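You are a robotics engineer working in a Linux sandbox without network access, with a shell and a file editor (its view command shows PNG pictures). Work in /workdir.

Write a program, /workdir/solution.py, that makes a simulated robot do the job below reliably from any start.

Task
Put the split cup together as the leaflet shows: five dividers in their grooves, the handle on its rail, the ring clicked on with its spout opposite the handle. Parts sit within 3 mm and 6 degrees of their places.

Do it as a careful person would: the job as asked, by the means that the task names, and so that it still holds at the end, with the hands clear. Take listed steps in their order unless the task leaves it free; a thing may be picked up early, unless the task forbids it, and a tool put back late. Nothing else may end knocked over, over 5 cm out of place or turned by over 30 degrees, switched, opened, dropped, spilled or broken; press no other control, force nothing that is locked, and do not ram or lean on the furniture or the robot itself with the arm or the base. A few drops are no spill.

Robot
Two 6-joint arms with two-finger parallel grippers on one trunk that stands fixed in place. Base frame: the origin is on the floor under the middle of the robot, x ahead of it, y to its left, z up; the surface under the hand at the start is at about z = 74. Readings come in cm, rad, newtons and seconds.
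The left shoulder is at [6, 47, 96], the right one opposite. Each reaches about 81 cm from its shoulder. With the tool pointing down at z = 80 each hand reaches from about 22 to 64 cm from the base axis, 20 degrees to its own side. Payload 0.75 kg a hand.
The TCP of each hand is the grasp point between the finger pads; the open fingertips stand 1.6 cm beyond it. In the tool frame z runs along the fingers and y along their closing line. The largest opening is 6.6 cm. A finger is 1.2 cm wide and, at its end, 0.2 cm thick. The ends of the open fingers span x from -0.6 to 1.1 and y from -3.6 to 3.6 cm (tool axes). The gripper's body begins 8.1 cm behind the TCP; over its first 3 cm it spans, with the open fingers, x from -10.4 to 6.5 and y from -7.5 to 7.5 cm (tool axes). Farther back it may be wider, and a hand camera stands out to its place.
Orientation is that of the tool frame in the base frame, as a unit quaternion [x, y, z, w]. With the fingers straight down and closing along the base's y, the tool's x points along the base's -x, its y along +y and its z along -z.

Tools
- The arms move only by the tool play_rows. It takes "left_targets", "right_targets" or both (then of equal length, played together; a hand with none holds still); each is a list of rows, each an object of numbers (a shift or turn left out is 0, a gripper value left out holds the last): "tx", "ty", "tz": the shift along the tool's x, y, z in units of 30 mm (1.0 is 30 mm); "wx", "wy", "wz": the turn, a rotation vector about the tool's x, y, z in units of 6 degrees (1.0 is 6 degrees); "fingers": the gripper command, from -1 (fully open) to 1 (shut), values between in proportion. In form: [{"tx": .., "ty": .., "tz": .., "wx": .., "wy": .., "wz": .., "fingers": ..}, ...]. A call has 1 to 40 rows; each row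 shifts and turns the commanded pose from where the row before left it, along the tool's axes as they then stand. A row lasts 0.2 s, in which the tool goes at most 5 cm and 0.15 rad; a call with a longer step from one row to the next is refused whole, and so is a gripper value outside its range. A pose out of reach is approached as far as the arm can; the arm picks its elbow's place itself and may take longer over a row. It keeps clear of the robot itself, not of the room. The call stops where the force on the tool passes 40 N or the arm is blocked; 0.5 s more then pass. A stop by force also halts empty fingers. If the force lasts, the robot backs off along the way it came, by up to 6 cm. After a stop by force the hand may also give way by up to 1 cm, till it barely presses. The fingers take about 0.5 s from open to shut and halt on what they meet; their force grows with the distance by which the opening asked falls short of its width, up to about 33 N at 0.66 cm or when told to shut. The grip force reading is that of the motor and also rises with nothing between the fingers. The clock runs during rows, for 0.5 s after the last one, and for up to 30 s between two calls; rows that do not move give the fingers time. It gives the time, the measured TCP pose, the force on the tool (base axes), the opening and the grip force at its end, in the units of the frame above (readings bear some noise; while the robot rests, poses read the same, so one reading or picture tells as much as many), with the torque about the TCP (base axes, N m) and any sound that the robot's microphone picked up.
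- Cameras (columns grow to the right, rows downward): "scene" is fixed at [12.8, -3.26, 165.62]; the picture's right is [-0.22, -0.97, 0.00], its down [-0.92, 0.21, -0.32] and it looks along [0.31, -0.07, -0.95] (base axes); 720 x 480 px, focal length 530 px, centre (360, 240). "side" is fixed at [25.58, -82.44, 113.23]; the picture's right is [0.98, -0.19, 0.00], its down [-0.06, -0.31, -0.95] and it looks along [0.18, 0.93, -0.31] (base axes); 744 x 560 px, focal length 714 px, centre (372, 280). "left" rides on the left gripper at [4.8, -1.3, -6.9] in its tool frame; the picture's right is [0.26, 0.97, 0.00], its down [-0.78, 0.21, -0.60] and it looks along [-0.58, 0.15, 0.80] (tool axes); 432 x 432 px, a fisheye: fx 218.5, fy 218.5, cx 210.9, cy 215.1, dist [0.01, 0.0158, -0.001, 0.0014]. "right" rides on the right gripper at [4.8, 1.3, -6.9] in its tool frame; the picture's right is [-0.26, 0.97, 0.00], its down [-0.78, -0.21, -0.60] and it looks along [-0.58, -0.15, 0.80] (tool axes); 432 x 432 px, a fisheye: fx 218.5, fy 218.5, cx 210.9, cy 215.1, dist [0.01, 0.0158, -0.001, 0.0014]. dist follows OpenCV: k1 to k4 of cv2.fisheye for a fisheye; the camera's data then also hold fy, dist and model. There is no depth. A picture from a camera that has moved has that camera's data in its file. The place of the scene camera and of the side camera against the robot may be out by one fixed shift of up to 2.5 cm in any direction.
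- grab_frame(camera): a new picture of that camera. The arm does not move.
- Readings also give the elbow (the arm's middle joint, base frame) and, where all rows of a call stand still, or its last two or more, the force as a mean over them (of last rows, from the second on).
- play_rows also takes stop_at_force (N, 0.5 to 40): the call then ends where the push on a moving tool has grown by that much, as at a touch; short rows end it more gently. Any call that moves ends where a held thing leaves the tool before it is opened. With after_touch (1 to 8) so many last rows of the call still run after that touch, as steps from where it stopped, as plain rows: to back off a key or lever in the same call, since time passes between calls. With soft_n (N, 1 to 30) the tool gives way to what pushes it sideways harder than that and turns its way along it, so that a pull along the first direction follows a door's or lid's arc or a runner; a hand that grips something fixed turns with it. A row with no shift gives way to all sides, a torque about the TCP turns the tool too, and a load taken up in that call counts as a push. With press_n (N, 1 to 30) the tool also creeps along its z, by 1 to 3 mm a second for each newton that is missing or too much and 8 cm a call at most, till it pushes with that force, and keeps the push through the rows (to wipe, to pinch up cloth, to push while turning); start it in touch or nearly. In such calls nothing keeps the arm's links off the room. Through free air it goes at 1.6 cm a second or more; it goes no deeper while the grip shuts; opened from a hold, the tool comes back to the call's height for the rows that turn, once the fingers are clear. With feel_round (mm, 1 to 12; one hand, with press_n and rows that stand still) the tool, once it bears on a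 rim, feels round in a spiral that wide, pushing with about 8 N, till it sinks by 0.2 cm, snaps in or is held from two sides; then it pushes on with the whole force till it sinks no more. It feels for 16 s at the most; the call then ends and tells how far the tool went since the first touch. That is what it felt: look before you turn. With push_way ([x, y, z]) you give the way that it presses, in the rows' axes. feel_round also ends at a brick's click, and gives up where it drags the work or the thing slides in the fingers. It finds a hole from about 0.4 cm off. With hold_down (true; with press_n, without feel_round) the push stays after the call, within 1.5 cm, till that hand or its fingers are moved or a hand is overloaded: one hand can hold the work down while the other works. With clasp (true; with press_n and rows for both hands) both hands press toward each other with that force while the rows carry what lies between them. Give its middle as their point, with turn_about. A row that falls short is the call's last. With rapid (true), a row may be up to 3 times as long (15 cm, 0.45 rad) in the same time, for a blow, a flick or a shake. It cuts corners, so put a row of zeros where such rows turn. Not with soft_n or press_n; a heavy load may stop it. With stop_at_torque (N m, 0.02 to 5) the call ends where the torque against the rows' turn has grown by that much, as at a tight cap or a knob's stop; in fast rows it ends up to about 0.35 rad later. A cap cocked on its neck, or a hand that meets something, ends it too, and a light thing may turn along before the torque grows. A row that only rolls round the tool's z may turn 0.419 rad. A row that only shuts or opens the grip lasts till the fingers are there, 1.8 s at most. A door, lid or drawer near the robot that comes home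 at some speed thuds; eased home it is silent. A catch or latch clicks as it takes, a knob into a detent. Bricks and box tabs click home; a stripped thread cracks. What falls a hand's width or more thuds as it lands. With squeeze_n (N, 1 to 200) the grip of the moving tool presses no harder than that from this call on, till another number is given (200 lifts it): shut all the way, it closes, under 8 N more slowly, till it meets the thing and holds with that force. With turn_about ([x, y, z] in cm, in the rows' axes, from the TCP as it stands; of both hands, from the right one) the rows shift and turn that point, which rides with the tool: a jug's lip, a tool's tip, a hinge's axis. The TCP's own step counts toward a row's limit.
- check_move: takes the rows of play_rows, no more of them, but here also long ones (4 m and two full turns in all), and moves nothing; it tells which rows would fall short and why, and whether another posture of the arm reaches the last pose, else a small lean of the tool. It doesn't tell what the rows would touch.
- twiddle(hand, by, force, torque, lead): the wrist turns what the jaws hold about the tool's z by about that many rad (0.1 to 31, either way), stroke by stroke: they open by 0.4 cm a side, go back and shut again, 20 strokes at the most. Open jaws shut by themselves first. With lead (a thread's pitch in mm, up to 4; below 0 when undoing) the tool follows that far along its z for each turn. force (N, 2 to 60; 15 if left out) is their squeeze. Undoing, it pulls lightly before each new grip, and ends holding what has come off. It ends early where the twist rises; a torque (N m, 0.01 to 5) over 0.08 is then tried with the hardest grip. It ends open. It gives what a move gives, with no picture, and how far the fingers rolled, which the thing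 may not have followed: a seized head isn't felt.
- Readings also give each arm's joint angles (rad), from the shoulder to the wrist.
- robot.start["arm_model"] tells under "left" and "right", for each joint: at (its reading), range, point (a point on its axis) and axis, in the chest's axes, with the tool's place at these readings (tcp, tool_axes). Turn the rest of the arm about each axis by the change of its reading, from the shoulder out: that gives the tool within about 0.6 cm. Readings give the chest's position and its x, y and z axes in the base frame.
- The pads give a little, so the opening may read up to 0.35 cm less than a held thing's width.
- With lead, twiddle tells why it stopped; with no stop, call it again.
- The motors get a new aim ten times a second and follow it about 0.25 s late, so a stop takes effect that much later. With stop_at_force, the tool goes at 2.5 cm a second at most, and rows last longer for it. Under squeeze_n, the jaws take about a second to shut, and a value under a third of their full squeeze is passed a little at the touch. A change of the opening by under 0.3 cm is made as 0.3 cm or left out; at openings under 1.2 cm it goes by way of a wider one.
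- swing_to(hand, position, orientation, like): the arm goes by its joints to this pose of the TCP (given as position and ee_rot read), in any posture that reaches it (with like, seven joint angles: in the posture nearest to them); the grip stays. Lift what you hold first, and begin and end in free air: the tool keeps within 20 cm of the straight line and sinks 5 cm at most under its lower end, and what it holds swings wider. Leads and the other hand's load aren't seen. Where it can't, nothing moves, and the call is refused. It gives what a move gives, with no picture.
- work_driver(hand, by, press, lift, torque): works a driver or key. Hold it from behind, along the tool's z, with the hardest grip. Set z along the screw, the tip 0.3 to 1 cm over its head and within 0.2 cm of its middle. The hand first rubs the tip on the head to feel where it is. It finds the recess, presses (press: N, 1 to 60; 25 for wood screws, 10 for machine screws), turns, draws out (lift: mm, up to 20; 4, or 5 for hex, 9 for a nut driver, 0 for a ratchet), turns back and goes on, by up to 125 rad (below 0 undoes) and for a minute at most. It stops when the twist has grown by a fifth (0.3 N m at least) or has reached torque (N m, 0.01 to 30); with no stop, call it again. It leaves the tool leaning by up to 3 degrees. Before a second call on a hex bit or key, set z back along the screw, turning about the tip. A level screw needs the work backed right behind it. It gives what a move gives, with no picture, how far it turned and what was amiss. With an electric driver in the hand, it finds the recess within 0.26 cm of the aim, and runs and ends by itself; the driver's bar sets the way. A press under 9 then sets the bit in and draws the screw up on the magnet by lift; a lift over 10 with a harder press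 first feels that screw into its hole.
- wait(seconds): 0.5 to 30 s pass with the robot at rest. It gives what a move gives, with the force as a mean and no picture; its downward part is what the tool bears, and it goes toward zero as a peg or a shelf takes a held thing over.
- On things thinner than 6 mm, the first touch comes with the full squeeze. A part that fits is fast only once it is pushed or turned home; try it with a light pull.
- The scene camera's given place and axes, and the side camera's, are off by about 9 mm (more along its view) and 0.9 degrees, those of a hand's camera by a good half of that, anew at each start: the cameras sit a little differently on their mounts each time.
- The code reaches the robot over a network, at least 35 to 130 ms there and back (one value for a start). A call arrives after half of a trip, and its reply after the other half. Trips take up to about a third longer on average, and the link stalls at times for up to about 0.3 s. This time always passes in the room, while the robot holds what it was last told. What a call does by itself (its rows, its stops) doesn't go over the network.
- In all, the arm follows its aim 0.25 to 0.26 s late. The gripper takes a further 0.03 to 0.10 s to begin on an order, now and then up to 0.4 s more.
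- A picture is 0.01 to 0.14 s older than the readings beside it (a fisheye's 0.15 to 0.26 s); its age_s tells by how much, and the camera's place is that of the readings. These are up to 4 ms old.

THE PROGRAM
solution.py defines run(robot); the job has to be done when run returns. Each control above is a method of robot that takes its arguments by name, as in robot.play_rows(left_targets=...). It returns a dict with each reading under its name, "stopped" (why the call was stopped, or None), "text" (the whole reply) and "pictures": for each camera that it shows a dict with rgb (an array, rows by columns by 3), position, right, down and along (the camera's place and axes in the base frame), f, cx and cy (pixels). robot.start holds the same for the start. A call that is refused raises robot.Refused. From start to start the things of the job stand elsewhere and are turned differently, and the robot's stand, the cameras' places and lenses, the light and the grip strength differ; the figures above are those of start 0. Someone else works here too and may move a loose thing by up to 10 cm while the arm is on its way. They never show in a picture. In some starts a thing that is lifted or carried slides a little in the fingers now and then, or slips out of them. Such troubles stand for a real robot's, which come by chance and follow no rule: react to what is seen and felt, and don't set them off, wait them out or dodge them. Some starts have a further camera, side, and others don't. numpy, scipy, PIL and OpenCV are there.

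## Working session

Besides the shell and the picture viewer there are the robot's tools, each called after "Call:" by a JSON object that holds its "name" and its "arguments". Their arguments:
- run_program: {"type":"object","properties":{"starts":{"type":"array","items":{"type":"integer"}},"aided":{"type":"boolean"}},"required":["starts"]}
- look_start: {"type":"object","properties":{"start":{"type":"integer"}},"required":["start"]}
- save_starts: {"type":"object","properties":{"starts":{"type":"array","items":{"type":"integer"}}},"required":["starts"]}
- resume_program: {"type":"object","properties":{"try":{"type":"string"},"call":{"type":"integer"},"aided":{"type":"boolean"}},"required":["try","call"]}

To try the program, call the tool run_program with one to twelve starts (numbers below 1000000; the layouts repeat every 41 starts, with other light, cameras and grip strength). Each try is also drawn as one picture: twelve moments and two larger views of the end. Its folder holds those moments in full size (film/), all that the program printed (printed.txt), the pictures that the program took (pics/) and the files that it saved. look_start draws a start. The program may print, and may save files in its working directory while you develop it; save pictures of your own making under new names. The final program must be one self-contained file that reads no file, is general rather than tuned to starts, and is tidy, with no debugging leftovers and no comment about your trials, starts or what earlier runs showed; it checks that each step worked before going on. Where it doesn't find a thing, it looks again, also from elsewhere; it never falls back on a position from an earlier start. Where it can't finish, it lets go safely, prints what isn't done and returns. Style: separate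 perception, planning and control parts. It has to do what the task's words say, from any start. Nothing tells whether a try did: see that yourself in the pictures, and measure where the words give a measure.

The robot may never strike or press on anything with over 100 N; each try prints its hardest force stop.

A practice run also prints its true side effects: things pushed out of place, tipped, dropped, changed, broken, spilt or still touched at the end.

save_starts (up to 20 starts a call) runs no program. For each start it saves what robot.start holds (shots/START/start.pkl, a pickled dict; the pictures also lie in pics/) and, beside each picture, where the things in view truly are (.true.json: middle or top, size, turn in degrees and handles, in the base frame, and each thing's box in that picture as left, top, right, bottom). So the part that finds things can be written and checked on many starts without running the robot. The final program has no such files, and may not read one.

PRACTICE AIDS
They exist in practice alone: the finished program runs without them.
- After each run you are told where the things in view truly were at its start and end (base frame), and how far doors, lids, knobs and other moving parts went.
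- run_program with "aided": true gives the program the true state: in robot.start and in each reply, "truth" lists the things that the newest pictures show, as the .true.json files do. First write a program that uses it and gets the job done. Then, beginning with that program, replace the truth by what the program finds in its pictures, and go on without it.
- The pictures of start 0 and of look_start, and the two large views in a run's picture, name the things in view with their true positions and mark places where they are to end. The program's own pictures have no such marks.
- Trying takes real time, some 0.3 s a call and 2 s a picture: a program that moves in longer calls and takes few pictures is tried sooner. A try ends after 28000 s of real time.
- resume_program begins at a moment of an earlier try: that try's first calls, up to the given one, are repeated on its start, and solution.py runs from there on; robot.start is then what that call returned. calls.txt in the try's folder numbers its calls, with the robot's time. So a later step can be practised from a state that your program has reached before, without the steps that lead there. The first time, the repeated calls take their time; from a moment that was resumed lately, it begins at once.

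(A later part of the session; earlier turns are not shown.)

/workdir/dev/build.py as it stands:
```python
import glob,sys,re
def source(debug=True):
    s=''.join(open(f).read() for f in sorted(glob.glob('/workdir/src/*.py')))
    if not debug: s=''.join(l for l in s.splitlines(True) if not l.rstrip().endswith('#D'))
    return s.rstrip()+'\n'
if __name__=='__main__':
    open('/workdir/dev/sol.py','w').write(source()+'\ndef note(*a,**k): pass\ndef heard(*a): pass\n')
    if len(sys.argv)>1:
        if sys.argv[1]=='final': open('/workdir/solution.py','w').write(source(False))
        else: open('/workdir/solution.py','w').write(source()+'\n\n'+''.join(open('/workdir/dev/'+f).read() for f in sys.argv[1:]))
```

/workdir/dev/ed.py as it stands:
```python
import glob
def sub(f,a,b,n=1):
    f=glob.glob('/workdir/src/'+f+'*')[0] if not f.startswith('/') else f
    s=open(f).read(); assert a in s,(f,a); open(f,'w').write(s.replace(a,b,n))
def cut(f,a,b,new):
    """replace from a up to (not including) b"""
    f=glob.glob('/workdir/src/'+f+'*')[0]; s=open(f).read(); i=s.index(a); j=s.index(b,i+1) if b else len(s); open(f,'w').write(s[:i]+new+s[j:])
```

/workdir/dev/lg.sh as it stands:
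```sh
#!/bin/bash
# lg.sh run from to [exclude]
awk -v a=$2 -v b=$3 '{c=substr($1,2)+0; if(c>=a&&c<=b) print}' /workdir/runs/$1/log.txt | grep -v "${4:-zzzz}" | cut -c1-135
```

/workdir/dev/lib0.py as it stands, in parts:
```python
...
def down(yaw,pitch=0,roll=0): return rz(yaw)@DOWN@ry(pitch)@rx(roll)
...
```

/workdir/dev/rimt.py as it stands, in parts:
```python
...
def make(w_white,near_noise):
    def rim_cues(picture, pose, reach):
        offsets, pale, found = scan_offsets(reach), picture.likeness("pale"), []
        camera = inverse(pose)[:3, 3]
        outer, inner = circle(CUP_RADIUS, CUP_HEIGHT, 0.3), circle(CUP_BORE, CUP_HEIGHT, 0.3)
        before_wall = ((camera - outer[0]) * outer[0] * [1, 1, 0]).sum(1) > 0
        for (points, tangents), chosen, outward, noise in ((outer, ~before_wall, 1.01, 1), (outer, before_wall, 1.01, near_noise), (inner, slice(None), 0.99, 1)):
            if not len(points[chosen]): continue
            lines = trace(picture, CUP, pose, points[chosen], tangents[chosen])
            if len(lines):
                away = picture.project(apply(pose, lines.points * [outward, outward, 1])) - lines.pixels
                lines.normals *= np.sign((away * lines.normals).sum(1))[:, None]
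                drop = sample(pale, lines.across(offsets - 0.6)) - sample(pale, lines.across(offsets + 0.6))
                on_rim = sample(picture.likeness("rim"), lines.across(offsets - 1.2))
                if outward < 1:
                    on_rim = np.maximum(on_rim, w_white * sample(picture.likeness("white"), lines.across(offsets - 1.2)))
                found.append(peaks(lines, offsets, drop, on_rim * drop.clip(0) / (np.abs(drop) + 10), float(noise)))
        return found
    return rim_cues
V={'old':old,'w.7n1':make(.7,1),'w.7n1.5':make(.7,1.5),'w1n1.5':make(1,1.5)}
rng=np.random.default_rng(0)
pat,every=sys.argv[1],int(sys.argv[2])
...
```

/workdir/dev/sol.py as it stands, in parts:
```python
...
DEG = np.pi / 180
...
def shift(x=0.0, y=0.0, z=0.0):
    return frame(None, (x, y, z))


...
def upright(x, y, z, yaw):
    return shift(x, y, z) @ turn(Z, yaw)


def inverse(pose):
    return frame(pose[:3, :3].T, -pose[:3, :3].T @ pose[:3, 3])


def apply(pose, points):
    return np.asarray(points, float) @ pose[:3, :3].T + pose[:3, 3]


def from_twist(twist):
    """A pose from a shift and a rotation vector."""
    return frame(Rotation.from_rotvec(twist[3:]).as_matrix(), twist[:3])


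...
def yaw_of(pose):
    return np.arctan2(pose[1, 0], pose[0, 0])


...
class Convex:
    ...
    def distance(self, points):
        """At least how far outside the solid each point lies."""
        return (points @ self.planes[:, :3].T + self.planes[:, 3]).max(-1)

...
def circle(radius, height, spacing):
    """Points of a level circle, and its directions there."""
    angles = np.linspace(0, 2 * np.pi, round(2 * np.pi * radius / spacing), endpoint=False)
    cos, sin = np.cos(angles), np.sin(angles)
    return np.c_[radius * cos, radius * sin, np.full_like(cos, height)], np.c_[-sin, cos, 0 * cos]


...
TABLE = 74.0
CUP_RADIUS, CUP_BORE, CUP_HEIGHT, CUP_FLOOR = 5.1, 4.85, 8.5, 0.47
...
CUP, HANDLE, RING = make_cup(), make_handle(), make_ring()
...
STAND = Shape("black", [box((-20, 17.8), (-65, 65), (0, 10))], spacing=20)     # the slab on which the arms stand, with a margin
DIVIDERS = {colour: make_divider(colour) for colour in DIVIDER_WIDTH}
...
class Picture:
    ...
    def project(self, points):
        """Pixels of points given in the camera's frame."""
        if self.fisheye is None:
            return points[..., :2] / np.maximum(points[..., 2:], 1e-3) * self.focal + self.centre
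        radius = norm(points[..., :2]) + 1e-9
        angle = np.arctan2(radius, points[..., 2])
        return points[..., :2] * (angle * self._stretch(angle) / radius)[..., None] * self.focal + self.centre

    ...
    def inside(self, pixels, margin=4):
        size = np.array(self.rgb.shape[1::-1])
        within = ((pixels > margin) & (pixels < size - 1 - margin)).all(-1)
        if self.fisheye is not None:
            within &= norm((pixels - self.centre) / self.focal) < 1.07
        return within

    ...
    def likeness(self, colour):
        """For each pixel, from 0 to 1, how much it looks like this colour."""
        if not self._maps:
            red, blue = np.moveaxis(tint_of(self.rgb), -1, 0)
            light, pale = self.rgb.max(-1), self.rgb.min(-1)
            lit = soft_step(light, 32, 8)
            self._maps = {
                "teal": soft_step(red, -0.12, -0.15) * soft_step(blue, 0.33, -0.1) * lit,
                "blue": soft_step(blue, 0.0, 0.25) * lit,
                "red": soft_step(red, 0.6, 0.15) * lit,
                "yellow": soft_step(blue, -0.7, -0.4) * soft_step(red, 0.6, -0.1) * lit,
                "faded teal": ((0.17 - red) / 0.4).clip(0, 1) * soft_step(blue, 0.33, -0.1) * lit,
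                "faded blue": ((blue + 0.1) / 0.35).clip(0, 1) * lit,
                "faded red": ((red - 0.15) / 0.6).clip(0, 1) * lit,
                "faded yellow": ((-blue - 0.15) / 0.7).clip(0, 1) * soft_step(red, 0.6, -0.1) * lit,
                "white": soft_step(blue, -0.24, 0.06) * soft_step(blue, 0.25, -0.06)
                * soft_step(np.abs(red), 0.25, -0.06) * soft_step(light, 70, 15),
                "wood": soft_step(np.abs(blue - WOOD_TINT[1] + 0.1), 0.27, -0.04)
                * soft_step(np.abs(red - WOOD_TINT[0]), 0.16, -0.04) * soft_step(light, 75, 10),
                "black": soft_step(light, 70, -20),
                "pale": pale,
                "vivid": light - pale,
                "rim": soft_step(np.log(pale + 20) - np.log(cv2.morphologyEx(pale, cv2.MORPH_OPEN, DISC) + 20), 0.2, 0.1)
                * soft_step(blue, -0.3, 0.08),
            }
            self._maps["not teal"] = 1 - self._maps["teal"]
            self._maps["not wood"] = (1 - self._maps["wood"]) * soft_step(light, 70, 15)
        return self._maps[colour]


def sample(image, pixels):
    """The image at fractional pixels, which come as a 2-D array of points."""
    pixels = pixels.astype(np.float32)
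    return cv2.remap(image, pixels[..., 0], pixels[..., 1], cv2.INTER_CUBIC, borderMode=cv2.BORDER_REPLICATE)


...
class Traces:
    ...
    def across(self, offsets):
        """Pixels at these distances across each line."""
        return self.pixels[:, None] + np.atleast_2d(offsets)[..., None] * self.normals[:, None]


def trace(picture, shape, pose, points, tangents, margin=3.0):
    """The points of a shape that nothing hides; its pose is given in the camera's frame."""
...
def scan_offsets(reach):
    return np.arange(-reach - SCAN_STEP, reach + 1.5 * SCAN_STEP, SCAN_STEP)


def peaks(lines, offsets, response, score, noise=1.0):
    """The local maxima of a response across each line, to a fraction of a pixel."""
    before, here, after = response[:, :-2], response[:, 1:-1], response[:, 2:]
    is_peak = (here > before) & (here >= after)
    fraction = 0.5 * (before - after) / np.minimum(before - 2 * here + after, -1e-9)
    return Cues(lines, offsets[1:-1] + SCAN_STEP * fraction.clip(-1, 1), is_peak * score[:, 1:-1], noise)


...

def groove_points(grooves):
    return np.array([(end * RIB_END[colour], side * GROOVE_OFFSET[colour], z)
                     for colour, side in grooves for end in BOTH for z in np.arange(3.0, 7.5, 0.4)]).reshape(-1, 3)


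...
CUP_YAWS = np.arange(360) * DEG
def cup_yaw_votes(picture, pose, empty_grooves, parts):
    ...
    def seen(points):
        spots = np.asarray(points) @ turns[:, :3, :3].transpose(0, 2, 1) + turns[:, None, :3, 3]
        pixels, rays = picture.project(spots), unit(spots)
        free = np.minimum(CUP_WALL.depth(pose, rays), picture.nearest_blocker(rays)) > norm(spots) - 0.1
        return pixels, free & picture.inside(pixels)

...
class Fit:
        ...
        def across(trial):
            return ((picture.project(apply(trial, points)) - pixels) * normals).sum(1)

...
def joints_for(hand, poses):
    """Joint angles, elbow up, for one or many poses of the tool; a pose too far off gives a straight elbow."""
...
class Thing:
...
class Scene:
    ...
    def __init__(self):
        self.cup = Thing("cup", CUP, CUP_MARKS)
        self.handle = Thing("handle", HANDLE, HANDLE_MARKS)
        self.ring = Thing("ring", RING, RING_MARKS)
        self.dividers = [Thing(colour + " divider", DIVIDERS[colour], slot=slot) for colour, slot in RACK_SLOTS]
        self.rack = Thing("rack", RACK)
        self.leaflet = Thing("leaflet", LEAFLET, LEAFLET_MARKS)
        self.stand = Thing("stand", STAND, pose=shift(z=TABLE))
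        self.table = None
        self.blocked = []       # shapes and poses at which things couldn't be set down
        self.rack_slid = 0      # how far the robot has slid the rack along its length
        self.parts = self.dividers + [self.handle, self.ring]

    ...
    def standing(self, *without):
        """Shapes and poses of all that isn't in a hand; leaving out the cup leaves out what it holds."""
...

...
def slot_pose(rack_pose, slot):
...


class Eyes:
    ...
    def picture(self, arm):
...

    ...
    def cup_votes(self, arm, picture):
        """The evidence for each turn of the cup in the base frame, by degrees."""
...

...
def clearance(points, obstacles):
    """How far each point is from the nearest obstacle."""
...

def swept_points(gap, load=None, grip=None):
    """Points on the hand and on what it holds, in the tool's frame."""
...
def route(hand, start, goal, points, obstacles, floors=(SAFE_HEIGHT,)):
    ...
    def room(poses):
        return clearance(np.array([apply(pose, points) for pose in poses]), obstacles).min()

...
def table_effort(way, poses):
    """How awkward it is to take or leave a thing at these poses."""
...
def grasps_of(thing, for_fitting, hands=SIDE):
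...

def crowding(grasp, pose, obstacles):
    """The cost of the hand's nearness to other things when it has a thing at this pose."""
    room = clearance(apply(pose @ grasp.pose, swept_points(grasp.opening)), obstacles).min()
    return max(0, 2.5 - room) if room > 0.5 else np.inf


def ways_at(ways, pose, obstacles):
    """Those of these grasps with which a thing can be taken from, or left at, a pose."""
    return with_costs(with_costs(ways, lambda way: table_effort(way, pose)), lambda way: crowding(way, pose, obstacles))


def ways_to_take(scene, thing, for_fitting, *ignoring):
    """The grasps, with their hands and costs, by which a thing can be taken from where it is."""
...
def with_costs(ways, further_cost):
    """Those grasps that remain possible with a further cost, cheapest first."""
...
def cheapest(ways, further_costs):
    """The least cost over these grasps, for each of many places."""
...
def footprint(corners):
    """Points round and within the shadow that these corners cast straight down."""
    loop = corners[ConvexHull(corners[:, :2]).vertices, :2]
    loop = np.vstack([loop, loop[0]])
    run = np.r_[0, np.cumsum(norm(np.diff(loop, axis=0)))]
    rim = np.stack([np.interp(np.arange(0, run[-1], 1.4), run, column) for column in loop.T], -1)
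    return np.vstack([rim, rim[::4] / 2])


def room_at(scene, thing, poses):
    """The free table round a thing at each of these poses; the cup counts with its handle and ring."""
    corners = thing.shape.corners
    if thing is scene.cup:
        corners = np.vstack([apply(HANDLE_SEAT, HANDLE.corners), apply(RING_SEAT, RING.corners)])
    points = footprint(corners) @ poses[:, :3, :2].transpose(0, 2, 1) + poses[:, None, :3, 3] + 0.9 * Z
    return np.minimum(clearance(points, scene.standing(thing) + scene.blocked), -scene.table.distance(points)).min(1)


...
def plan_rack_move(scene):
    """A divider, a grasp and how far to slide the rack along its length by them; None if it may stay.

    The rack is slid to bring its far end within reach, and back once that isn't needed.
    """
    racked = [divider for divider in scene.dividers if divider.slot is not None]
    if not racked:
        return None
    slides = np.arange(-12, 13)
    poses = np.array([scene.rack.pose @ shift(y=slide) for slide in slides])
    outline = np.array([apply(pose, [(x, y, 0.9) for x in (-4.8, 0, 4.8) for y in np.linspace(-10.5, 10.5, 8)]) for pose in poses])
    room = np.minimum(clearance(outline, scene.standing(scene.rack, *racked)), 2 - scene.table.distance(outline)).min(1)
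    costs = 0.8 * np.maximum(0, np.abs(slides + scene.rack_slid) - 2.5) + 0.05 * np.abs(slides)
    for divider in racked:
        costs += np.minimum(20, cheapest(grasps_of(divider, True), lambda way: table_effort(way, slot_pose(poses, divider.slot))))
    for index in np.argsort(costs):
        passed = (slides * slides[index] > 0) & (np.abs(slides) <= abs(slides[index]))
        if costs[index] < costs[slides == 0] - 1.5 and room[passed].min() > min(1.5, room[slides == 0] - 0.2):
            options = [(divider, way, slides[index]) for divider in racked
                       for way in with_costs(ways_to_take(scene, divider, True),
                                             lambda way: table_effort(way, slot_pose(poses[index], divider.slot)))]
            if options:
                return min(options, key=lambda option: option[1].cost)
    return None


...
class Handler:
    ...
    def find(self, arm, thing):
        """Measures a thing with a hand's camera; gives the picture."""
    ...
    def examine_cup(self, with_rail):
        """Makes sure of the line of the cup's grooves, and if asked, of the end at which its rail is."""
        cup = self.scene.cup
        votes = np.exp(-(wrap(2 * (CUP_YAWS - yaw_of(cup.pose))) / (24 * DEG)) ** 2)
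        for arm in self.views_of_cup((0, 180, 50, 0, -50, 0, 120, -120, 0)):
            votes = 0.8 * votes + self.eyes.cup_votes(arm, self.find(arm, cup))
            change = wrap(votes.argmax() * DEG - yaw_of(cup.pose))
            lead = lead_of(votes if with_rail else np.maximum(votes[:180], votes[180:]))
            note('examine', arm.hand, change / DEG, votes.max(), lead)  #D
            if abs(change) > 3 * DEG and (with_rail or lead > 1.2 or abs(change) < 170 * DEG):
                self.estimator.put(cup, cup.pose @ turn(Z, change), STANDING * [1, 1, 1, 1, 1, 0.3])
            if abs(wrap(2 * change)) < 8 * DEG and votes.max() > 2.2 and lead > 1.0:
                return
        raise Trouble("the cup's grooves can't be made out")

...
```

```bash
cd /workdir/dev; cat > e.py <<'EOF'
from ed import *
cut('20','def rim_cues(','def groove_points(','''def rim_cues(picture, pose, reach):
    """Places where the cup's bright rim ends, on its outside and on its inside."""
    offsets, pale, found = scan_offsets(reach), picture.likeness("pale"), []
    outer, inner = circle(CUP_RADIUS, CUP_HEIGHT, 0.3), circle(CUP_BORE, CUP_HEIGHT, 0.3)
    over_wall = ((inverse(pose)[:3, 3] - outer[0]) * outer[0])[:, :2].sum(1) > 0    # there the edge is white on white
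    arcs = [([column[~over_wall] for column in outer], 1.01, "rim", 1.0),
            ([column[over_wall] for column in outer], 1.01, "rim", 1.5),
            (inner, 0.99, "rim or wall", 1.0)]
    for arc, outward, colour, noise in arcs:
        lines = trace(picture, CUP, pose, *arc) if len(arc[0]) else []
        if len(lines):
            away = picture.project(apply(pose, lines.points * [outward, outward, 1])) - lines.pixels
            lines.normals *= np.sign((away * lines.normals).sum(1))[:, None]
            drop = sample(pale, lines.across(offsets - 0.6)) - sample(pale, lines.across(offsets + 0.6))
            on_rim = sample(picture.likeness(colour), lines.across(offsets - 1.2))
            found.append(peaks(lines, offsets, drop, on_rim * drop.clip(0) / (np.abs(drop) + 10), noise))
    return found


''')
sub('20','''            self._maps["not teal"] =''','''            self._maps["rim or wall"] = np.maximum(self._maps["rim"], 0.8 * self._maps["white"])
            self._maps["not teal"] =''')
EOF
python3 e.py; python3 build.py h_log.py; ./lg.sh 030_start430971 90 150 "TRUTH.*divider"
```

```text
c91    TRUTH split cup (45.8, -17.3, 78.2, -44.0, 0, 74.0, 82.5)
c91 grip yellow divider [sup 0.68 n 69] (4.35 -0.00 5.18 yaw 0.5 lean 141.5) #29
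c91 locate cup [sup 0.66 n 158] #30
c91 led -0.12 <0.14 0.09 -0.14 | 0.4 -0.2 0.2> [0.16, 0.1, 0.14]
c94    TRUTH split cup (45.9, -17.5, 78.2, -43.0, 0, 74.0, 82.5)
c94 grip yellow divider [sup 0.57 n 46] (4.34 -0.00 5.17 yaw 0.5 lean 141.3) #31
c94 locate cup [sup 0.48 n 117] #32
c94 TROUBLE the cup isn't where it was
c97 spot cup [sup 0.99 n 234] (48.50 -16.60 74.02 yaw -44.4 lean 0.1)
c97 rack 0.83 0.81 (34.50 15.50 74.00 yaw -108.0 lean 0.0)
c97 spot ring [sup 0.21 n 43] (63.04 -29.41 74.02 yaw -132.4 lean 0.0)
c97 spot handle [sup 0.97 n 63] (31.21 -6.41 73.92 yaw 108.8 lean 0.1)
c98 spot cup [sup 0.99 n 234] (48.50 -16.60 74.01 yaw -45.3 lean 0.1)
c101 locate cup [sup 0.71 n 138] #33
c101 examine left -1.00 2.92 0.35
c104 locate cup [sup 0.79 n 230] #34
c104 examine left 0.10 5.61 0.74
c107 locate cup [sup 0.76 n 224] #35
c107 examine left 1.00 7.96 1.10
c111 grip yellow divider [sup 0.62 n 65] (4.37 -0.00 5.17 yaw 0.5 lean 141.1) #36
c111 locate cup [sup 0.93 n 179] #37
c114 grip yellow divider [sup 0.64 n 66] (4.36 -0.00 5.17 yaw 0.5 lean 141.2) #38
c114 locate cup [sup 0.80 n 177] #39
c120 grip yellow divider [sup 0.62 n 65] (4.35 -0.00 5.18 yaw 0.5 lean 141.2) #40
c120 locate cup [sup 0.77 n 172] #41
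c120 hover [0.12, 0.05, 0.05]
c123    TRUTH split cup (46.0, -17.5, 78.2, -43.0, 0, 74.0, 82.5)
c123 grip yellow divider [sup 0.60 n 61] (4.37 -0.00 5.17 yaw 0.5 lean 141.1) #42
c123 locate cup [sup 0.62 n 153] #43
c123 led -0.11 <0.25 0.05 -0.15 | 0.4 -0.2 0.2> [0.27, 0.07, 0.13]
c126    TRUTH split cup (46.2, -17.6, 78.2, -44.0, 0, 74.0, 82.5)
c126 grip yellow divider [sup 0.63 n 61] (4.37 -0.00 5.16 yaw 0.5 lean 141.1) #44
c126 locate cup [sup 0.55 n 135] #45
c126 led -0.22 <0.07 -0.00 -0.25 | -0.1 0.3 -0.0> [0.11, 0.0, 0.26]
c129    TRUTH split cup (46.3, -17.8, 78.2, -44.0, 0, 74.0, 82.5)
c129 grip yellow divider [sup 0.59 n 50] (4.35 0.00 5.18 yaw 0.5 lean 141.3) #46
c129 locate cup [sup 0.49 n 118] #47
c129 TROUBLE the cup isn't where it was
c132    TRUTH split cup (46.2, -17.7, 78.2, -44.0, 0, 74.0, 82.5)
c132 spot cup [sup 0.99 n 235] (48.77 -16.85 74.02 yaw -44.8 lean 0.1)
c132 rack 0.84 0.83 (34.50 15.75 74.00 yaw -105.0 lean 0.0)
c132 spot ring [sup 0.17 n 36] (63.03 -29.44 74.02 yaw -131.3 lean 0.0)
c132 spot handle [sup 0.95 n 62] (31.21 -6.41 73.92 yaw 108.8 lean 0.1)
c133 spot cup [sup 0.64 n 169] (48.53 -20.64 74.18 yaw -40.9 lean 0.5)
c136 locate cup [sup 0.78 n 207] #48
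c136 examine left 1.25 4.21 0.09
c139 locate cup [sup 0.75 n 204] #49
c139 examine left 1.33 6.58 0.18
c142 locate cup [sup 0.75 n 213] #50
c142 examine left 0.32 8.62 0.21
c145 locate cup [sup 0.80 n 228] #51
c145 examine left 0.40 10.41 0.28
c148 locate cup [sup 0.76 n 218] #52
c148 examine left 0.45 11.71 0.29
c148 TROUBLE the cup's grooves can't be made out
```

View /workdir/runs/030_start430971/v025.jpg

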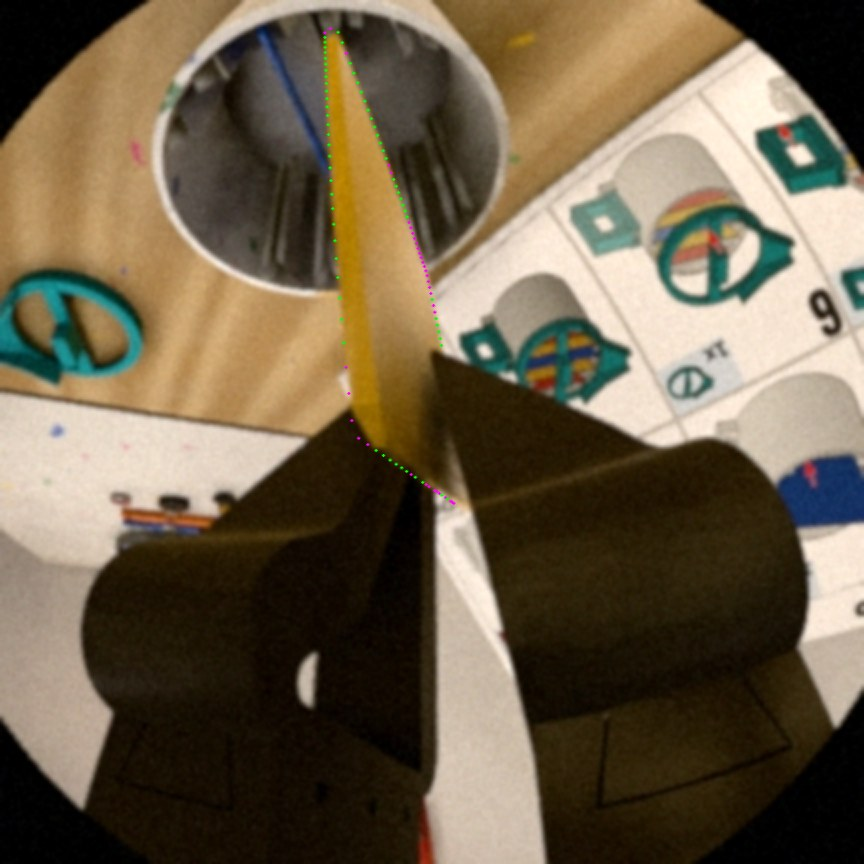

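```bash
cd /workdir/dev; cat why.py; echo; cat fake.py; ./lg.sh 030_start307843 0 400 "TRUTH.*divider\|grip \|led \|hover\|locate cup" | tail -42
```

```text
import sys,fake,sol
from sol import *
s,seed=int(sys.argv[1]),int(sys.argv[2])
orig=sol.plan_fitting; done=[]
def pf(scene,parts,seat):
    r=orig(scene,parts,seat)
    if r is None and len(done)<int(sys.argv[3]):
        done.append(1); part=parts[0]
        print('---',part.name,[(t.name,t.pose[:2,3].round().tolist(),round(yaw_of(t.pose)/DEG)) for t in (scene.cup,scene.ring,scene.handle,scene.rack,scene.leaflet) if t.pose is not None and t.seat is None])
        ob=scene.standing(*scene.neighbours(part)); ob2=scene.standing(part,scene.cup); end=scene.cup.pose@seat
        for g in grasps_of(part,True):
            v=[table_effort(g,part.pose),crowding(g,part.pose,ob),seat_effort(g,part.shape,end),crowding(g,end,ob2)]
            if np.isfinite(v[0]) or np.isfinite(v[2]): print(g.hand,round(yaw_of(g.pose)/DEG),round(g.cost,1),np.round(v,1))
        print('move',[(g.hand,round(g.cost,1)) for g in ways_to_take(scene,part,False)][:4],'cup',[(g.hand,round(g.cost,1)) for g in ways_to_take(scene,scene.cup,False)][:4])
    return r
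sol.plan_fitting=pf
def n(*a,**k):
    if a[0]=='cup plan': print(a[0],a[1] and (a[1][0][:2,3],yaw_of(a[1][0])/DEG,a[1][1:]),a[2])
print(fake.dry(s,seed,False)[1][:14])

"""kinematic dry run of the task logic on all layouts"""
import sys,json,pickle,time,glob,collections
import numpy as np, sol
from sol import *
def layout(s):
    st=pickle.load(open(f'/workdir/shots/{s}/start.pkl','rb')); T={}
    for f in glob.glob(f'/workdir/shots/{s}/pics/*.true.json'):
        d=json.load(open(f)); d=d if isinstance(d,list) else d['things']
        for t in d: T[t['name']]=t
    P=lambda n,dx=0:upright(*T[n]['centre'][:2],TABLE,T[n]['yaw']*DEG)@shift(dx)
    return st,dict(cup=P('split cup',-.65),ring=P('spout ring',.95),handle=P('cup handle'),rack=P('divider rack'),leaflet=P('split cup leaflet') if 'split cup leaflet' in T else None)
def dry(s,seed=0,verbose=False):
    st,W=layout(s); rng=np.random.default_rng(seed*100+s); log=[]
    if seed:
        for _ in range(50):
            k=rng.choice(['cup','cup','ring','handle','rack'] if seed<100 else ['ring'] if seed%2 else ['cup']); a=rng.uniform(0,7); p=shift(*rng.uniform(4 if seed<100 else 9,10)*np.array([np.cos(a),np.sin(a)]))@W[k]
            S=dict(cup=CUP,ring=RING,handle=HANDLE,rack=RACK,leaflet=LEAFLET)
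            pts=apply(p,np.vstack([S[k].corners,S[k].points]))*[1,1,0]+[0,0,74.9]
            if clearance(pts,[(S[o],W[o]) for o in W if o!=k and W[o] is not None]).min()>1.5 and pts[:,0].min()>W0(st)+1: W[k]=p; log.append('moved %s(%.0f,%.0f)'%(k[0:2],p[0,3],p[1,3])); break
    class R:
        start=st
        def grab_frame(s,camera): return st
    def note(*a,**k):
        if verbose: print(*[x if not isinstance(x,np.ndarray) else x.round(1).tolist() if x.ndim<2 else x[:3,3].round(1).tolist()+[round(yaw_of(x)/DEG)] for y in a for x in (y if isinstance(y,tuple) else [y])])
        if a[0]=='TROUBLE': log.append(str(a[1]))
    sol.note=note; sol.print=lambda *a:None
    job=Job(R()); sc=job.scene; est=job.estimator; e=job.eyes
    def play(arm,rows,**o):
        arm.joints=arm.goal
        if 'fingers' in rows[0]: arm.gap=max(arm.opening,job.width)
        arm.has_clicked|='press_n' in o and arm.load is sc.ring
    Arm._play=play; Arm.rest=lambda a:None; job.width=0
    take0=job.grip
    def take(t,g):
        job.width=g.width; a=take0(t,g); log.append(t.name[0]+g.hand[0].upper()+('' if g.for_fitting else '*')+'%.1f'%g.cost); job.width=0; return a
    job.grip=take
    pr=e.place_rack
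    def place_rack(p): log.append('S%.0f'%(inverse(W['rack'])@p)[1,3]); W['rack']=p; pr(p)
    e.place_rack=place_rack
    sd0=job.set_down
    def sd(arm,place):
        t=arm.load; sd0(arm,place); W[t.name]=place@upright(*rng.normal(0,.4,2),0,rng.normal(0,.03))
    job.set_down=sd
    e.calibrate=lambda a:True; e.picture=lambda a:None
    def furn(p): sc.table=table_outline(p); sc.leaflet.pose=W['leaflet']
    e.spot_furniture=furn; off=rng.normal(0,1.2,2)
    def setp(t,p):
        if t is sc.rack:
            t.pose=p
            for d in sc.dividers:
                if d.slot is not None: d.pose=slot_pose(p,d.slot)
        else: t.pose=p
    def spot(p,t): setp(t,shift(*off)@W[t.name]); return True
    def locate(a,p,t,search=True):
        t.seen_close=True; t=sc.rack if t.is_divider else t; setp(t,W[t.name]); return True
    def grip(a,p): a.load.pose=a.pose@a.grip; a.load.grasp=replace(a.load.grasp,cost=0.); return True
    e.is_seated=lambda *a:True; e.spot=spot; e.locate=locate; e.measure_grip=grip
    e.cup_votes=lambda a,p:5*np.exp(-(wrap(CUP_YAWS-yaw_of(W['cup']))/.05)**2)
    try: job.assemble(); ok=True
    except DeadEnd as t: ok=False; log.append("DEAD "+str(t))
    return ok,log,W
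def W0(st): return 16.7
if __name__=='__main__':
    starts=eval(sys.argv[1]); seeds=eval(sys.argv[2]); v=len(sys.argv)>3 and sys.argv[3]=='v'; bad=0
    for seed in seeds:
        for s in starts:
            t=time.time(); ok,log,W=dry(s,seed,v); bad+=not ok
            if not ok or len(sys.argv)>3 or any(len(l)>18 for l in log): print(s,seed,ok,' '.join(l for i,l in enumerate(log) if i==0 or l!=log[i-1])[:330],W['cup'][:2,3].round().tolist(),round(yaw_of(W['cup'])/DEG),'%.0fs'%(time.time()-t),flush=True)
    print('bad',bad)
c36    TRUTH split cup (45.3, -8.1, 81.4, -122.0, 1, 77.1, 85.7)
c39    TRUTH split cup (34.7, -3.5, 81.8, -49.0, 1, 77.4, 86.1)
c40 set down 0.29 74.11
c44    TRUTH split cup (34.6, -3.2, 78.2, -49.0, 0, 74.0, 82.5)
c48 examine right 0.58 4.55 2.13
c53 rack 0.90 0.89 (29.25 15.00 74.00 yaw -114.0 lean 0.0)
c53 locate blue divider [sup 0.74 n 72] #11
c53 approach blue divider left 6.50 0.81
c57 rack 0.82 0.81 (29.50 15.00 74.00 yaw -111.0 lean 0.0)
c57 locate blue divider [sup 0.63 n 67] #12
c57 approach blue divider left 2.60 0.16
c59 shut blue divider 0.11 -0.08 <-0.09 -0.00 -0.03 | -0.2 0.0 0.1>
c76    TRUTH split cup (34.6, -3.3, 78.2, -49.0, 0, 74.0, 82.5)
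c79    TRUTH split cup (34.7, -3.4, 78.2, -49.0, 0, 74.0, 82.5)
c79 entered -0.01 <-0.11 -0.02 -0.04 | 0.1 -0.2 -0.1> [0.12, 0.03, 0.05]
c80 down 0.04
c84    TRUTH split cup (34.7, -3.5, 78.2, -48.0, 0, 74.0, 82.5)
c84 seated blue divider [sup 1.00 n 28] <0.00 -0.06 -0.01 | 0.0 -0.0 0.0>
c88 rack 0.69 0.69 (29.00 16.00 74.00 yaw -111.0 lean 0.0)
c88 locate yellow divider [sup 0.78 n 69] #24
c88 approach yellow divider left 6.50 1.23
c94 rack 0.61 0.61 (29.00 16.25 74.00 yaw -111.0 lean 0.0)
c94 locate yellow divider [sup 0.88 n 90] #25
c94 approach yellow divider left 2.60 0.53
c96 shut yellow divider 0.11 -0.04 <-0.12 0.03 0.05 | 0.0 -0.2 -0.1>
c111    TRUTH split cup (34.8, -3.5, 78.2, -48.0, 0, 74.0, 82.5)
c114    TRUTH split cup (34.9, -3.6, 78.2, -48.0, 0, 74.0, 82.5)
c114 entered 0.03 <-0.22 0.02 -0.02 | 0.2 0.1 -0.2> [0.22, 0.03, 0.02]
c115 down -0.04
c119 seated yellow divider [sup 1.00 n 24] <-0.00 -0.00 -0.00 | 0.0 0.0 -0.2>
c119 cup plan (42.00 -18.00 74.00 yaw 75.0 lean 0.0) right 0.65 21.90 22.28
c119 TROUBLE the yellow divider can't be brought to the cup
c120 cup plan (42.00 -18.00 74.00 yaw 75.0 lean 0.0) right 0.65 21.90 22.28
c120 TROUBLE the yellow divider can't be brought to the cup
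c120 cup plan (42.00 -18.00 74.00 yaw 75.0 lean 0.0) right 0.65 21.90 22.28
c120 TROUBLE the yellow divider can't be brought to the cup
c120 cup plan (42.00 -18.00 74.00 yaw 75.0 lean 0.0) right 0.65 21.90 22.28
c120 TROUBLE the yellow divider can't be brought to the cup
c120 cup plan (42.00 -18.00 74.00 yaw 75.0 lean 0.0) right 0.65 21.90 22.28
c120 TROUBLE the yellow divider can't be brought to the cup
c120 cup plan (42.00 -18.00 74.00 yaw 75.0 lean 0.0) right 0.65 21.90 22.28
c120 TROUBLE the yellow divider can't be brought to the cup
```

View /workdir/runs/030_start307843/v007.jpg

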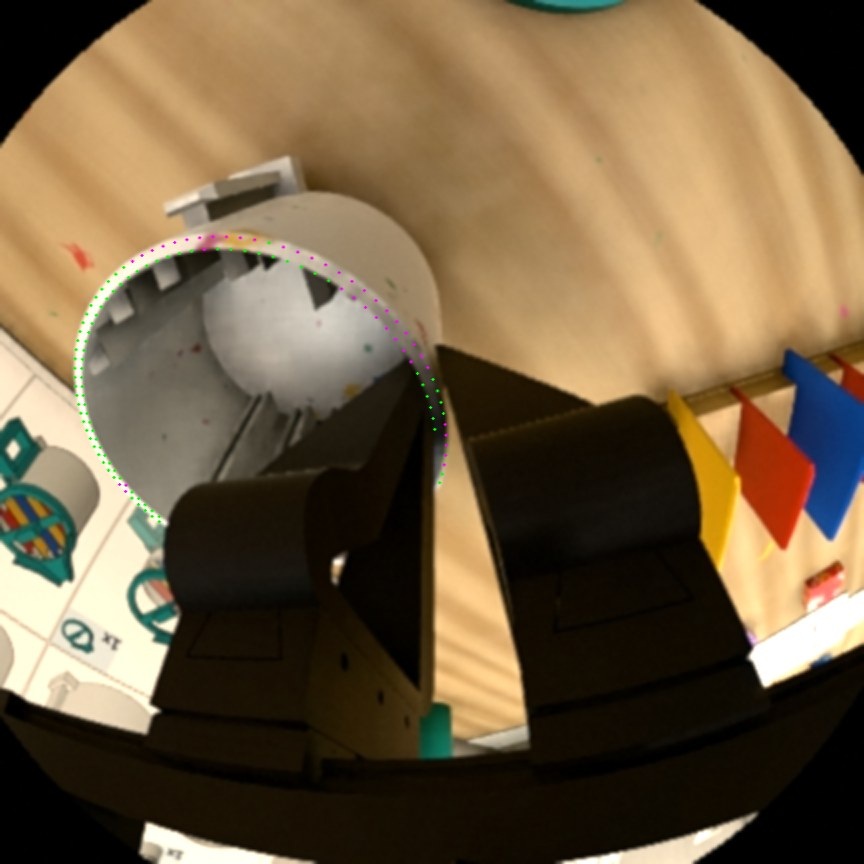

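```bash
cd /workdir/dev; grep "TRUTH.*yellow" ../runs/030_start307843/log.txt | tail -3; cat > t.py <<'EOF'
from sol import *
np.set_printoptions(precision=2,suppress=True,linewidth=170)
d=Thing('y',DIVIDERS['yellow'])
for x in (21.0,21.6):
  pose=upright(x,18.8,74.6,-111*DEG)
  for g in grasps_of(d,True):
    t=table_effort(g,pose)
    pts=apply(pose@g.pose,swept_points(g.opening)); r=clearance(pts,[(STAND,shift(z=TABLE))])
    pitch=np.arcsin(g.pose[0,2]*np.sign(np.cos(yaw_of(g.pose))))/DEG
    print(x,g.hand,round(yaw_of(g.pose)/DEG),round(pitch),round(float(t),2),joints_for(g.hand,pose@g.pose),round(r.min(),2),pts[r.argmin()],swept_points(g.opening)[r.argmin()]) if np.isfinite(t) else 0
EOF
python3 t.py; cat stand.py | head -40
```

```text
c111    TRUTH yellow divider (36.0, -2.3, 86.0, -49.0, 9, 81.4, 90.6)
c114    TRUTH yellow divider (35.7, -2.0, 84.6, -48.0, 2, 80.5, 88.7)
c119    TRUTH yellow divider (35.7, -2.1, 78.4, -48.0, 0, 74.5, 82.4)
21.0 left 180 -22 0.72 [ 0.88  0.16  2.38  0.72  0.52 -1.67] 0.07 [17.87 19.44 83.93] [-1.4  -3.15 -2.05]
21.0 left 180 -30 1.24 [ 0.79  0.17  2.43  1.04  0.56 -2.05] 0.2 [18.   19.76 83.98] [-1.4  -3.15 -2.05]
21.0 left 180 -38 1.81 [ 0.71  0.21  2.47  1.29  0.65 -2.37] 0.32 [18.12 20.08 83.98] [-1.4  -3.15 -2.05]
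21.0 left 180 -10 0.24 [ 0.99  0.17  2.29  0.26  0.59 -1.15] -0.1 [17.7  18.98 83.77] [-1.4  -3.15 -2.05]
21.0 left 0 -22 1.13 [ 1.23  0.37  2.   -0.28  1.08  2.61] -0.56 [17.24 17.79 82.79] [ 1.65  3.15 -2.05]
21.0 left 0 -30 1.2 [ 1.28  0.45  1.93 -0.33  1.21  2.67] -0.9 [16.63 11.45 83.1 ] [ 6.5   1.45 -5.6 ]
21.0 left 0 -38 1.26 [ 1.31  0.53  1.85 -0.38  1.35  2.71] -2.09 [15.22 11.84 81.91] [ 6.5  2.9 -5.6]
21.0 left 0 -10 0.98 [ 1.16  0.28  2.12 -0.16  0.88  2.47] -0.45 [17.35 18.08 83.24] [ 1.65  3.15 -2.05]
21.0 right 0 -30 0.27 [ 1.37  1.02  0.82 -0.12  0.79  0.23] -0.9 [16.63 11.45 83.1 ] [ 6.5   1.45 -5.6 ]
21.0 right 0 -38 0.08 [ 1.38  0.94  1.03 -0.21  0.52  0.32] -2.09 [15.22 11.84 81.91] [ 6.5  2.9 -5.6]
21.6 left 180 -22 0.72 [ 0.86  0.16  2.37  0.71  0.53 -1.68] 0.67 [18.47 19.44 83.93] [-1.4  -3.15 -2.05]
21.6 left 180 -30 1.22 [ 0.78  0.18  2.41  1.02  0.57 -2.05] 0.8 [18.6  19.76 83.98] [-1.4  -3.15 -2.05]
21.6 left 180 -38 1.78 [ 0.7   0.22  2.45  1.27  0.66 -2.36] 0.92 [18.72 20.08 83.98] [-1.4  -3.15 -2.05]
21.6 left 180 -10 0.25 [ 0.98  0.18  2.28  0.26  0.6  -1.17] 0.5 [18.3  18.98 83.77] [-1.4  -3.15 -2.05]
21.6 left 0 -22 1.12 [ 1.22  0.38  2.   -0.28  1.08  2.6 ] 0.04 [17.84 17.79 82.79] [ 1.65  3.15 -2.05]
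21.6 left 0 -30 1.19 [ 1.26  0.45  1.92 -0.34  1.21  2.66] -0.9 [15.87 11.97 83.1 ] [ 6.5  2.9 -5.6]
21.6 left 0 -38 1.25 [ 1.3   0.53  1.84 -0.39  1.34  2.7 ] -1.98 [15.82 11.84 81.91] [ 6.5  2.9 -5.6]
21.6 left 0 -10 0.97 [ 1.14  0.28  2.11 -0.16  0.88  2.46] 0.15 [17.95 18.08 83.24] [ 1.65  3.15 -2.05]
21.6 right 0 -30 0.29 [ 1.36  1.02  0.81 -0.11  0.8   0.21] -0.9 [15.87 11.97 83.1 ] [ 6.5  2.9 -5.6]
21.6 right 0 -38 0.08 [ 1.37  0.94  1.03 -0.2   0.53  0.3 ] -1.98 [15.82 11.84 81.91] [ 6.5  2.9 -5.6]
import pickle,sys,cv2,numpy as np
from sol import *
ims=[]
for s in sys.argv[1:]:
    st=pickle.load(open(f'../shots/{s}/start.pkl','rb'))
    print(s,st['chest position'])
    for cam in ('scene','side'):
        if cam not in st['pictures']: continue
        d=st['pictures'][cam]
        pose=frame(Rotation.from_matrix(np.array([d["right"], d["down"], d["along"]]).T).as_matrix(),d['position'])
        p=Picture(d,pose); im=(255*(np.clip(d['rgb'],0,255)/255.)**.5).astype(np.uint8).copy()
        for x,z,c in ((17.2,83.3,(0,255,0)),(17.2,78.3,(255,0,255))):
            pts=np.array([(x,y,z) for y in np.arange(-60,61,2.)]); q=apply(inverse(pose),pts); px=p.project(q[q[:,2]>5])
            for u in px: cv2.circle(im,(int(u[0]),int(u[1])),1,c,-1)
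        cv2.putText(im,s,(5,20),0,.7,(255,0,0),2)
        ims.append(cv2.resize(im,(620,int(620*im.shape[0]/im.shape[1])))[:413])
ims=[np.pad(i,((0,413-i.shape[0]),(0,0),(0,0))) for i in ims][:12]
while len(ims)%3: ims.append(0*ims[0])
cv2.imwrite('../view/a.png',np.vstack([np.hstack(ims[i:i+3]) for i in range(0,len(ims),3)])[...,::-1])
```

```bash
cd /workdir/dev; cat > e.py <<'EOF'
from ed import *
sub('00','''def from_twist(''','''def apply_each(poses, points):
    """The same points at each of many poses."""
    return np.asarray(points, float) @ np.swapaxes(poses[..., :3, :3], -1, -2) + poses[..., None, :3, 3]


def from_twist(''')
sub('20','''np.asarray(points) @ turns[:, :3, :3].transpose(0, 2, 1) + turns[:, None, :3, 3]''','''apply_each(turns, points)''')
sub('40','''clearance(np.array([apply(pose, points) for pose in poses]), obstacles)''','''clearance(apply_each(np.array(poses), points), obstacles)''')
cut('40','def crowding(','def ways_at(','''def crowding(grasp, poses, obstacles):
    """The cost of the hand's nearness to other things when it has a thing at these poses."""
    room = clearance(apply_each(poses @ grasp.pose, swept_points(grasp.opening)), obstacles).min(-1)
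    return np.where(room > 0.5, np.maximum(0, 2.5 - room), np.inf)


''')
sub('40','''    return np.vstack([rim, rim[::4] / 2])''','''    return np.vstack([rim, rim[::4] / 2]) @ np.eye(2, 3) + 0.9 * Z''')
sub('40','''footprint(corners) @ poses[:, :3, :2].transpose(0, 2, 1) + poses[:, None, :3, 3] + 0.9 * Z''','''apply_each(poses, footprint(corners))''')
sub('40','''"""Points round and within the shadow that these corners cast straight down."""''','''"""Points just above the table, round and within the shadow that these corners cast straight down."""''')
cut('40','''    The rack is slid to bring''','''    for index in np.argsort(costs):
        passed''','''    The rack is slid to bring an end of it within reach, and back once that isn't needed.
    """
    racked = [divider for divider in scene.dividers if divider.slot is not None]
    if not racked:
        return None
    slides, obstacles = np.arange(-12, 13), scene.standing(scene.rack, *racked)
    poses = np.array([scene.rack.pose @ shift(y=slide) for slide in slides])
    outline = apply_each(poses, [(x, y, 0.9) for x in (-4.8, 0, 4.8) for y in np.linspace(-10.5, 10.5, 8)])
    room = np.minimum(clearance(outline, obstacles), 2 - scene.table.distance(outline)).min(1)
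    costs = 0.8 * np.maximum(0, np.abs(slides + scene.rack_slid) - 2.5) + 0.05 * np.abs(slides)
    for divider in racked:
        places = slot_pose(poses, divider.slot)
        costs += np.minimum(20, cheapest(grasps_of(divider, True),
                                         lambda way: table_effort(way, places) + crowding(way, places, obstacles)))
''')
sub('40','''                       for way in with_costs(ways_to_take(scene, divider, True),
                                             lambda way: table_effort(way, slot_pose(poses[index], divider.slot)))]''',
'''                       for way in ways_at(ways_to_take(scene, divider, True), slot_pose(poses[index], divider.slot), obstacles)]''')
# the rail's end stays known
sub('35','''        self.rack_slid = 0 ''','''        self.rail_found = False
        self.rack_slid = 0 ''')
sub('60','''            votes = 0.8 * votes + self.eyes.cup_votes(arm, self.find(arm, cup))
''','''            votes = 0.8 * votes + self.eyes.cup_votes(arm, self.find(arm, cup))
            if self.scene.rail_found:       # sliding on the table doesn't turn the cup end for end
                votes *= np.cos(CUP_YAWS - yaw_of(cup.pose)) > 0
''')
sub('60','''votes.max() > 2.2 and lead > 1.0:
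                return''','''votes.max() > 2.2 and lead > 1.0:
                self.scene.rail_found |= with_rail
                return''')
EOF
python3 e.py; python3 build.py h_log.py; (python3 fake.py 'range(0,20)' '[0]' a > f0.txt 2>&1 & python3 fake.py 'range(20,40)' '[0]' a > f1.txt 2>&1; wait); cut -c1-150 f0.txt f1.txt
```

```text
0 0 True bR0.5 yR0.5 yR0.9 rR0.5 rR0.6 hR0.6 rR0.7 [35.0, -11.0] -19 10s
1 0 True cR*0.5 bL0.3 yL0.3 rL0.4 hR0.6 rR0.4 [34.0, -2.0] -58 10s
2 0 True cL*1.7 bL1.2 yL1.4 yL1.5 rL1.6 hR2.6 rR0.1 [31.0, -10.0] -72 10s
3 0 True cL*0.5 bL0.8 yL0.8 yL1.7 rL0.8 rL0.9 hL*0.5 hL0.7 rR0.5 [28.0, 4.0] -106 18s
4 0 True cL*0.2 bL0.9 yL0.8 yL1.9 rL0.8 rL0.9 hL1.4 rR1.1 [33.0, 4.0] -63 9s
5 0 True bL1.0 yL0.9 yL1.1 rL1.0 hR*1.8 hL1.1 rR0.4 [31.0, 0.0] -120 14s
6 0 True cR*0.3 bL0.3 yL0.4 yL0.3 rL0.7 rL0.4 hR0.8 rR0.1 [33.0, -5.0] 137 11s
7 0 True cR*0.8 bL0.6 yL0.5 yL0.7 rL0.6 rL0.7 hR1.0 rR0.3 [30.0, -4.0] 119 9s
8 0 True bL0.7 yL1.0 yL0.7 rL2.0 rL0.6 hR1.6 rR1.1 [36.0, -1.0] -170 9s
9 0 True cR*0.1 bR0.8 yR0.9 cR*0.5 yL1.3 rL0.6 rR1.9 hR3.6 rR0.1 [32.0, -8.0] -30 13s
10 0 True cR*0.8 bL0.7 yR0.6 yL0.7 rR0.6 rR1.0 hR0.5 rR0.2 [32.0, -6.0] 105 9s
11 0 True cL*1.4 bL0.8 yL1.0 yL1.2 rL1.5 rL0.8 cL*0.4 hR2.8 cR*0.5 rR0.5 [41.0, -10.0] -87 13s
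12 0 True cL*0.5 bL0.6 yL0.5 yL1.8 rL1.5 rL0.7 hR2.6 rR0.2 [28.0, -4.0] 108 8s
13 0 True cL*1.0 bL0.8 yL0.7 yL1.0 rL0.7 rL1.7 hL2.9 rR0.6 [26.0, 4.0] -103 9s
14 0 True cR*0.4 bL0.5 yL0.5 yL0.7 rL0.5 rL1.8 hL2.3 rR0.3 [31.0, -7.0] 89 9s
15 0 True cR*0.3 bR0.6 S2 bL0.6 yL0.6 yL0.7 rL0.6 rL0.8 hR1.0 rR2.3 [34.0, -2.0] -44 10s
16 0 True cL*0.1 bL0.8 yL0.7 yL0.8 rL0.7 rL0.8 hR1.4 rR1.3 [33.0, 4.0] 168 8s
17 0 True bL0.7 yL0.6 yL0.7 rL0.6 rL1.8 hL2.6 rR0.7 [27.0, 5.0] -89 8s
18 0 True bR0.5 yR0.3 yR1.3 rR0.3 rR1.0 hR0.9 rR0.1 [41.0, -17.0] 84 10s
19 0 True cR*0.4 bL0.7 yL0.6 yL0.8 rL0.7 rL1.1 hR1.7 rR0.2 [30.0, -2.0] -59 10s
bad 0
20 0 True cR*0.8 bL0.7 yL0.6 yL1.2 rL0.8 rR1.1 hR1.4 rR1.2 [38.0, -2.0] -44 10s
21 0 True cR*1.0 bL0.4 yL0.4 yL0.5 rR0.5 rL0.8 hR0.4 rR0.4 [30.0, -7.0] 105 8s
22 0 True bL0.5 yL0.4 yL0.8 rL0.4 rL1.1 hR0.5 rR0.7 [31.0, -4.0] 81 12s
23 0 True cL*0.1 bL0.8 yL0.7 yL0.9 rL0.7 rL0.8 hR0.7 rR1.5 [31.0, 5.0] -44 12s
24 0 True cR*0.5 bL1.3 S-3 bL0.7 yL0.8 yL0.9 rL0.7 rL0.8 hR*2.1 hR0.3 rR0.1 [30.0, -4.0] 119 14s
25 0 True bL1.0 yL1.0 yL2.0 rL1.8 rL1.0 hR1.5 rR1.9 [42.0, 1.0] -86 14s
26 0 True cR*0.2 bL0.9 yL0.8 yL1.1 rL1.1 rL1.4 hR0.9 rR0.0 [35.0, -8.0] -58 9s
27 0 True cR*0.5 bL0.3 yL0.3 rL0.4 hR0.6 rR0.3 [34.0, -3.0] -59 11s
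28 0 True bR0.4 yR0.4 yL0.9 rR0.2 rL0.9 hR2.9 rR0.6 [28.0, -9.0] -110 12s
29 0 True bR0.8 yR0.5 yR2.3 rR0.6 rR1.2 hL*1.7 hR0.9 rR2.0 [39.0, -12.0] -59 14s
30 0 True cR*0.2 rL1.2 S-6 bL0.6 yL0.7 yL1.1 rL1.2 S4 rL0.6 rL1.0 hR3.1 rR0.4 [30.0, 2.0] 105 8s
31 0 True cL*0.1 bL0.7 yL0.6 yL1.7 rL0.7 rL0.8 hR0.7 rR1.5 [30.0, 6.0] -59 9s
32 0 True bL0.7 yL0.7 yL0.8 rL0.7 rL0.8 hR*2.4 hL2.1 rR1.0 [33.0, 2.0] 88 12s
33 0 True cR*0.5 bL0.5 yL0.4 yR2.5 rL0.5 rL0.9 hR2.2 rR0.6 [32.0, -4.0] -33 9s
34 0 True cR*0.6 bL0.3 yL0.3 rL0.3 rL0.4 hR1.6 rR0.3 [33.0, -3.0] -59 9s
35 0 True cR*1.0 bL1.1 yL1.1 yR1.2 rR1.1 rL1.1 hR1.8 rR0.0 [32.0, -10.0] 122 9s
36 0 True rL1.1 S-2 bL1.0 yL1.4 yL1.1 rL1.9 rL0.9 hR1.2 rR0.3 [32.0, -7.0] -99 8s
37 0 True cL*0.4 bL0.6 yL0.5 yL0.7 rL0.5 rL1.1 hL*2.7 hL0.8 rR0.4 [30.0, 1.0] -43 13s
38 0 True cR*0.9 bR2.4 yR0.8 cR*0.3 cR*0.6 yL2.2 rR1.6 cR*1.0 rL2.1 hL*2.5 hL1.8 rR0.9 [42.0, -8.0] 149 23s
39 0 True cR*0.4 bL0.5 yL0.5 yL0.6 rL0.5 rL1.3 hR*5.0 hR0.5 rR0.3 [34.0, -4.0] -32 12s
bad 0
```

```bash
cd /workdir/dev; cat > e.py <<'EOF'
from ed import *
sub('60','''votes *= np.cos(CUP_YAWS - yaw_of(cup.pose)) > 0''','''votes[np.cos(CUP_YAWS - yaw_of(cup.pose)) < 0] = votes.min()''')
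EOF
python3 e.py; python3 build.py h_log.py; python3 -c "
import random
random.seed(5)
for L in (36,3,38,9,11,24,30,29,2,12): print(41*random.randrange(500,24000)+L,end=', ')"
```

```text
857387, 363673, 502206, 948093, 896476, 732612, 59480, 646066, 355062, 892377, 
```

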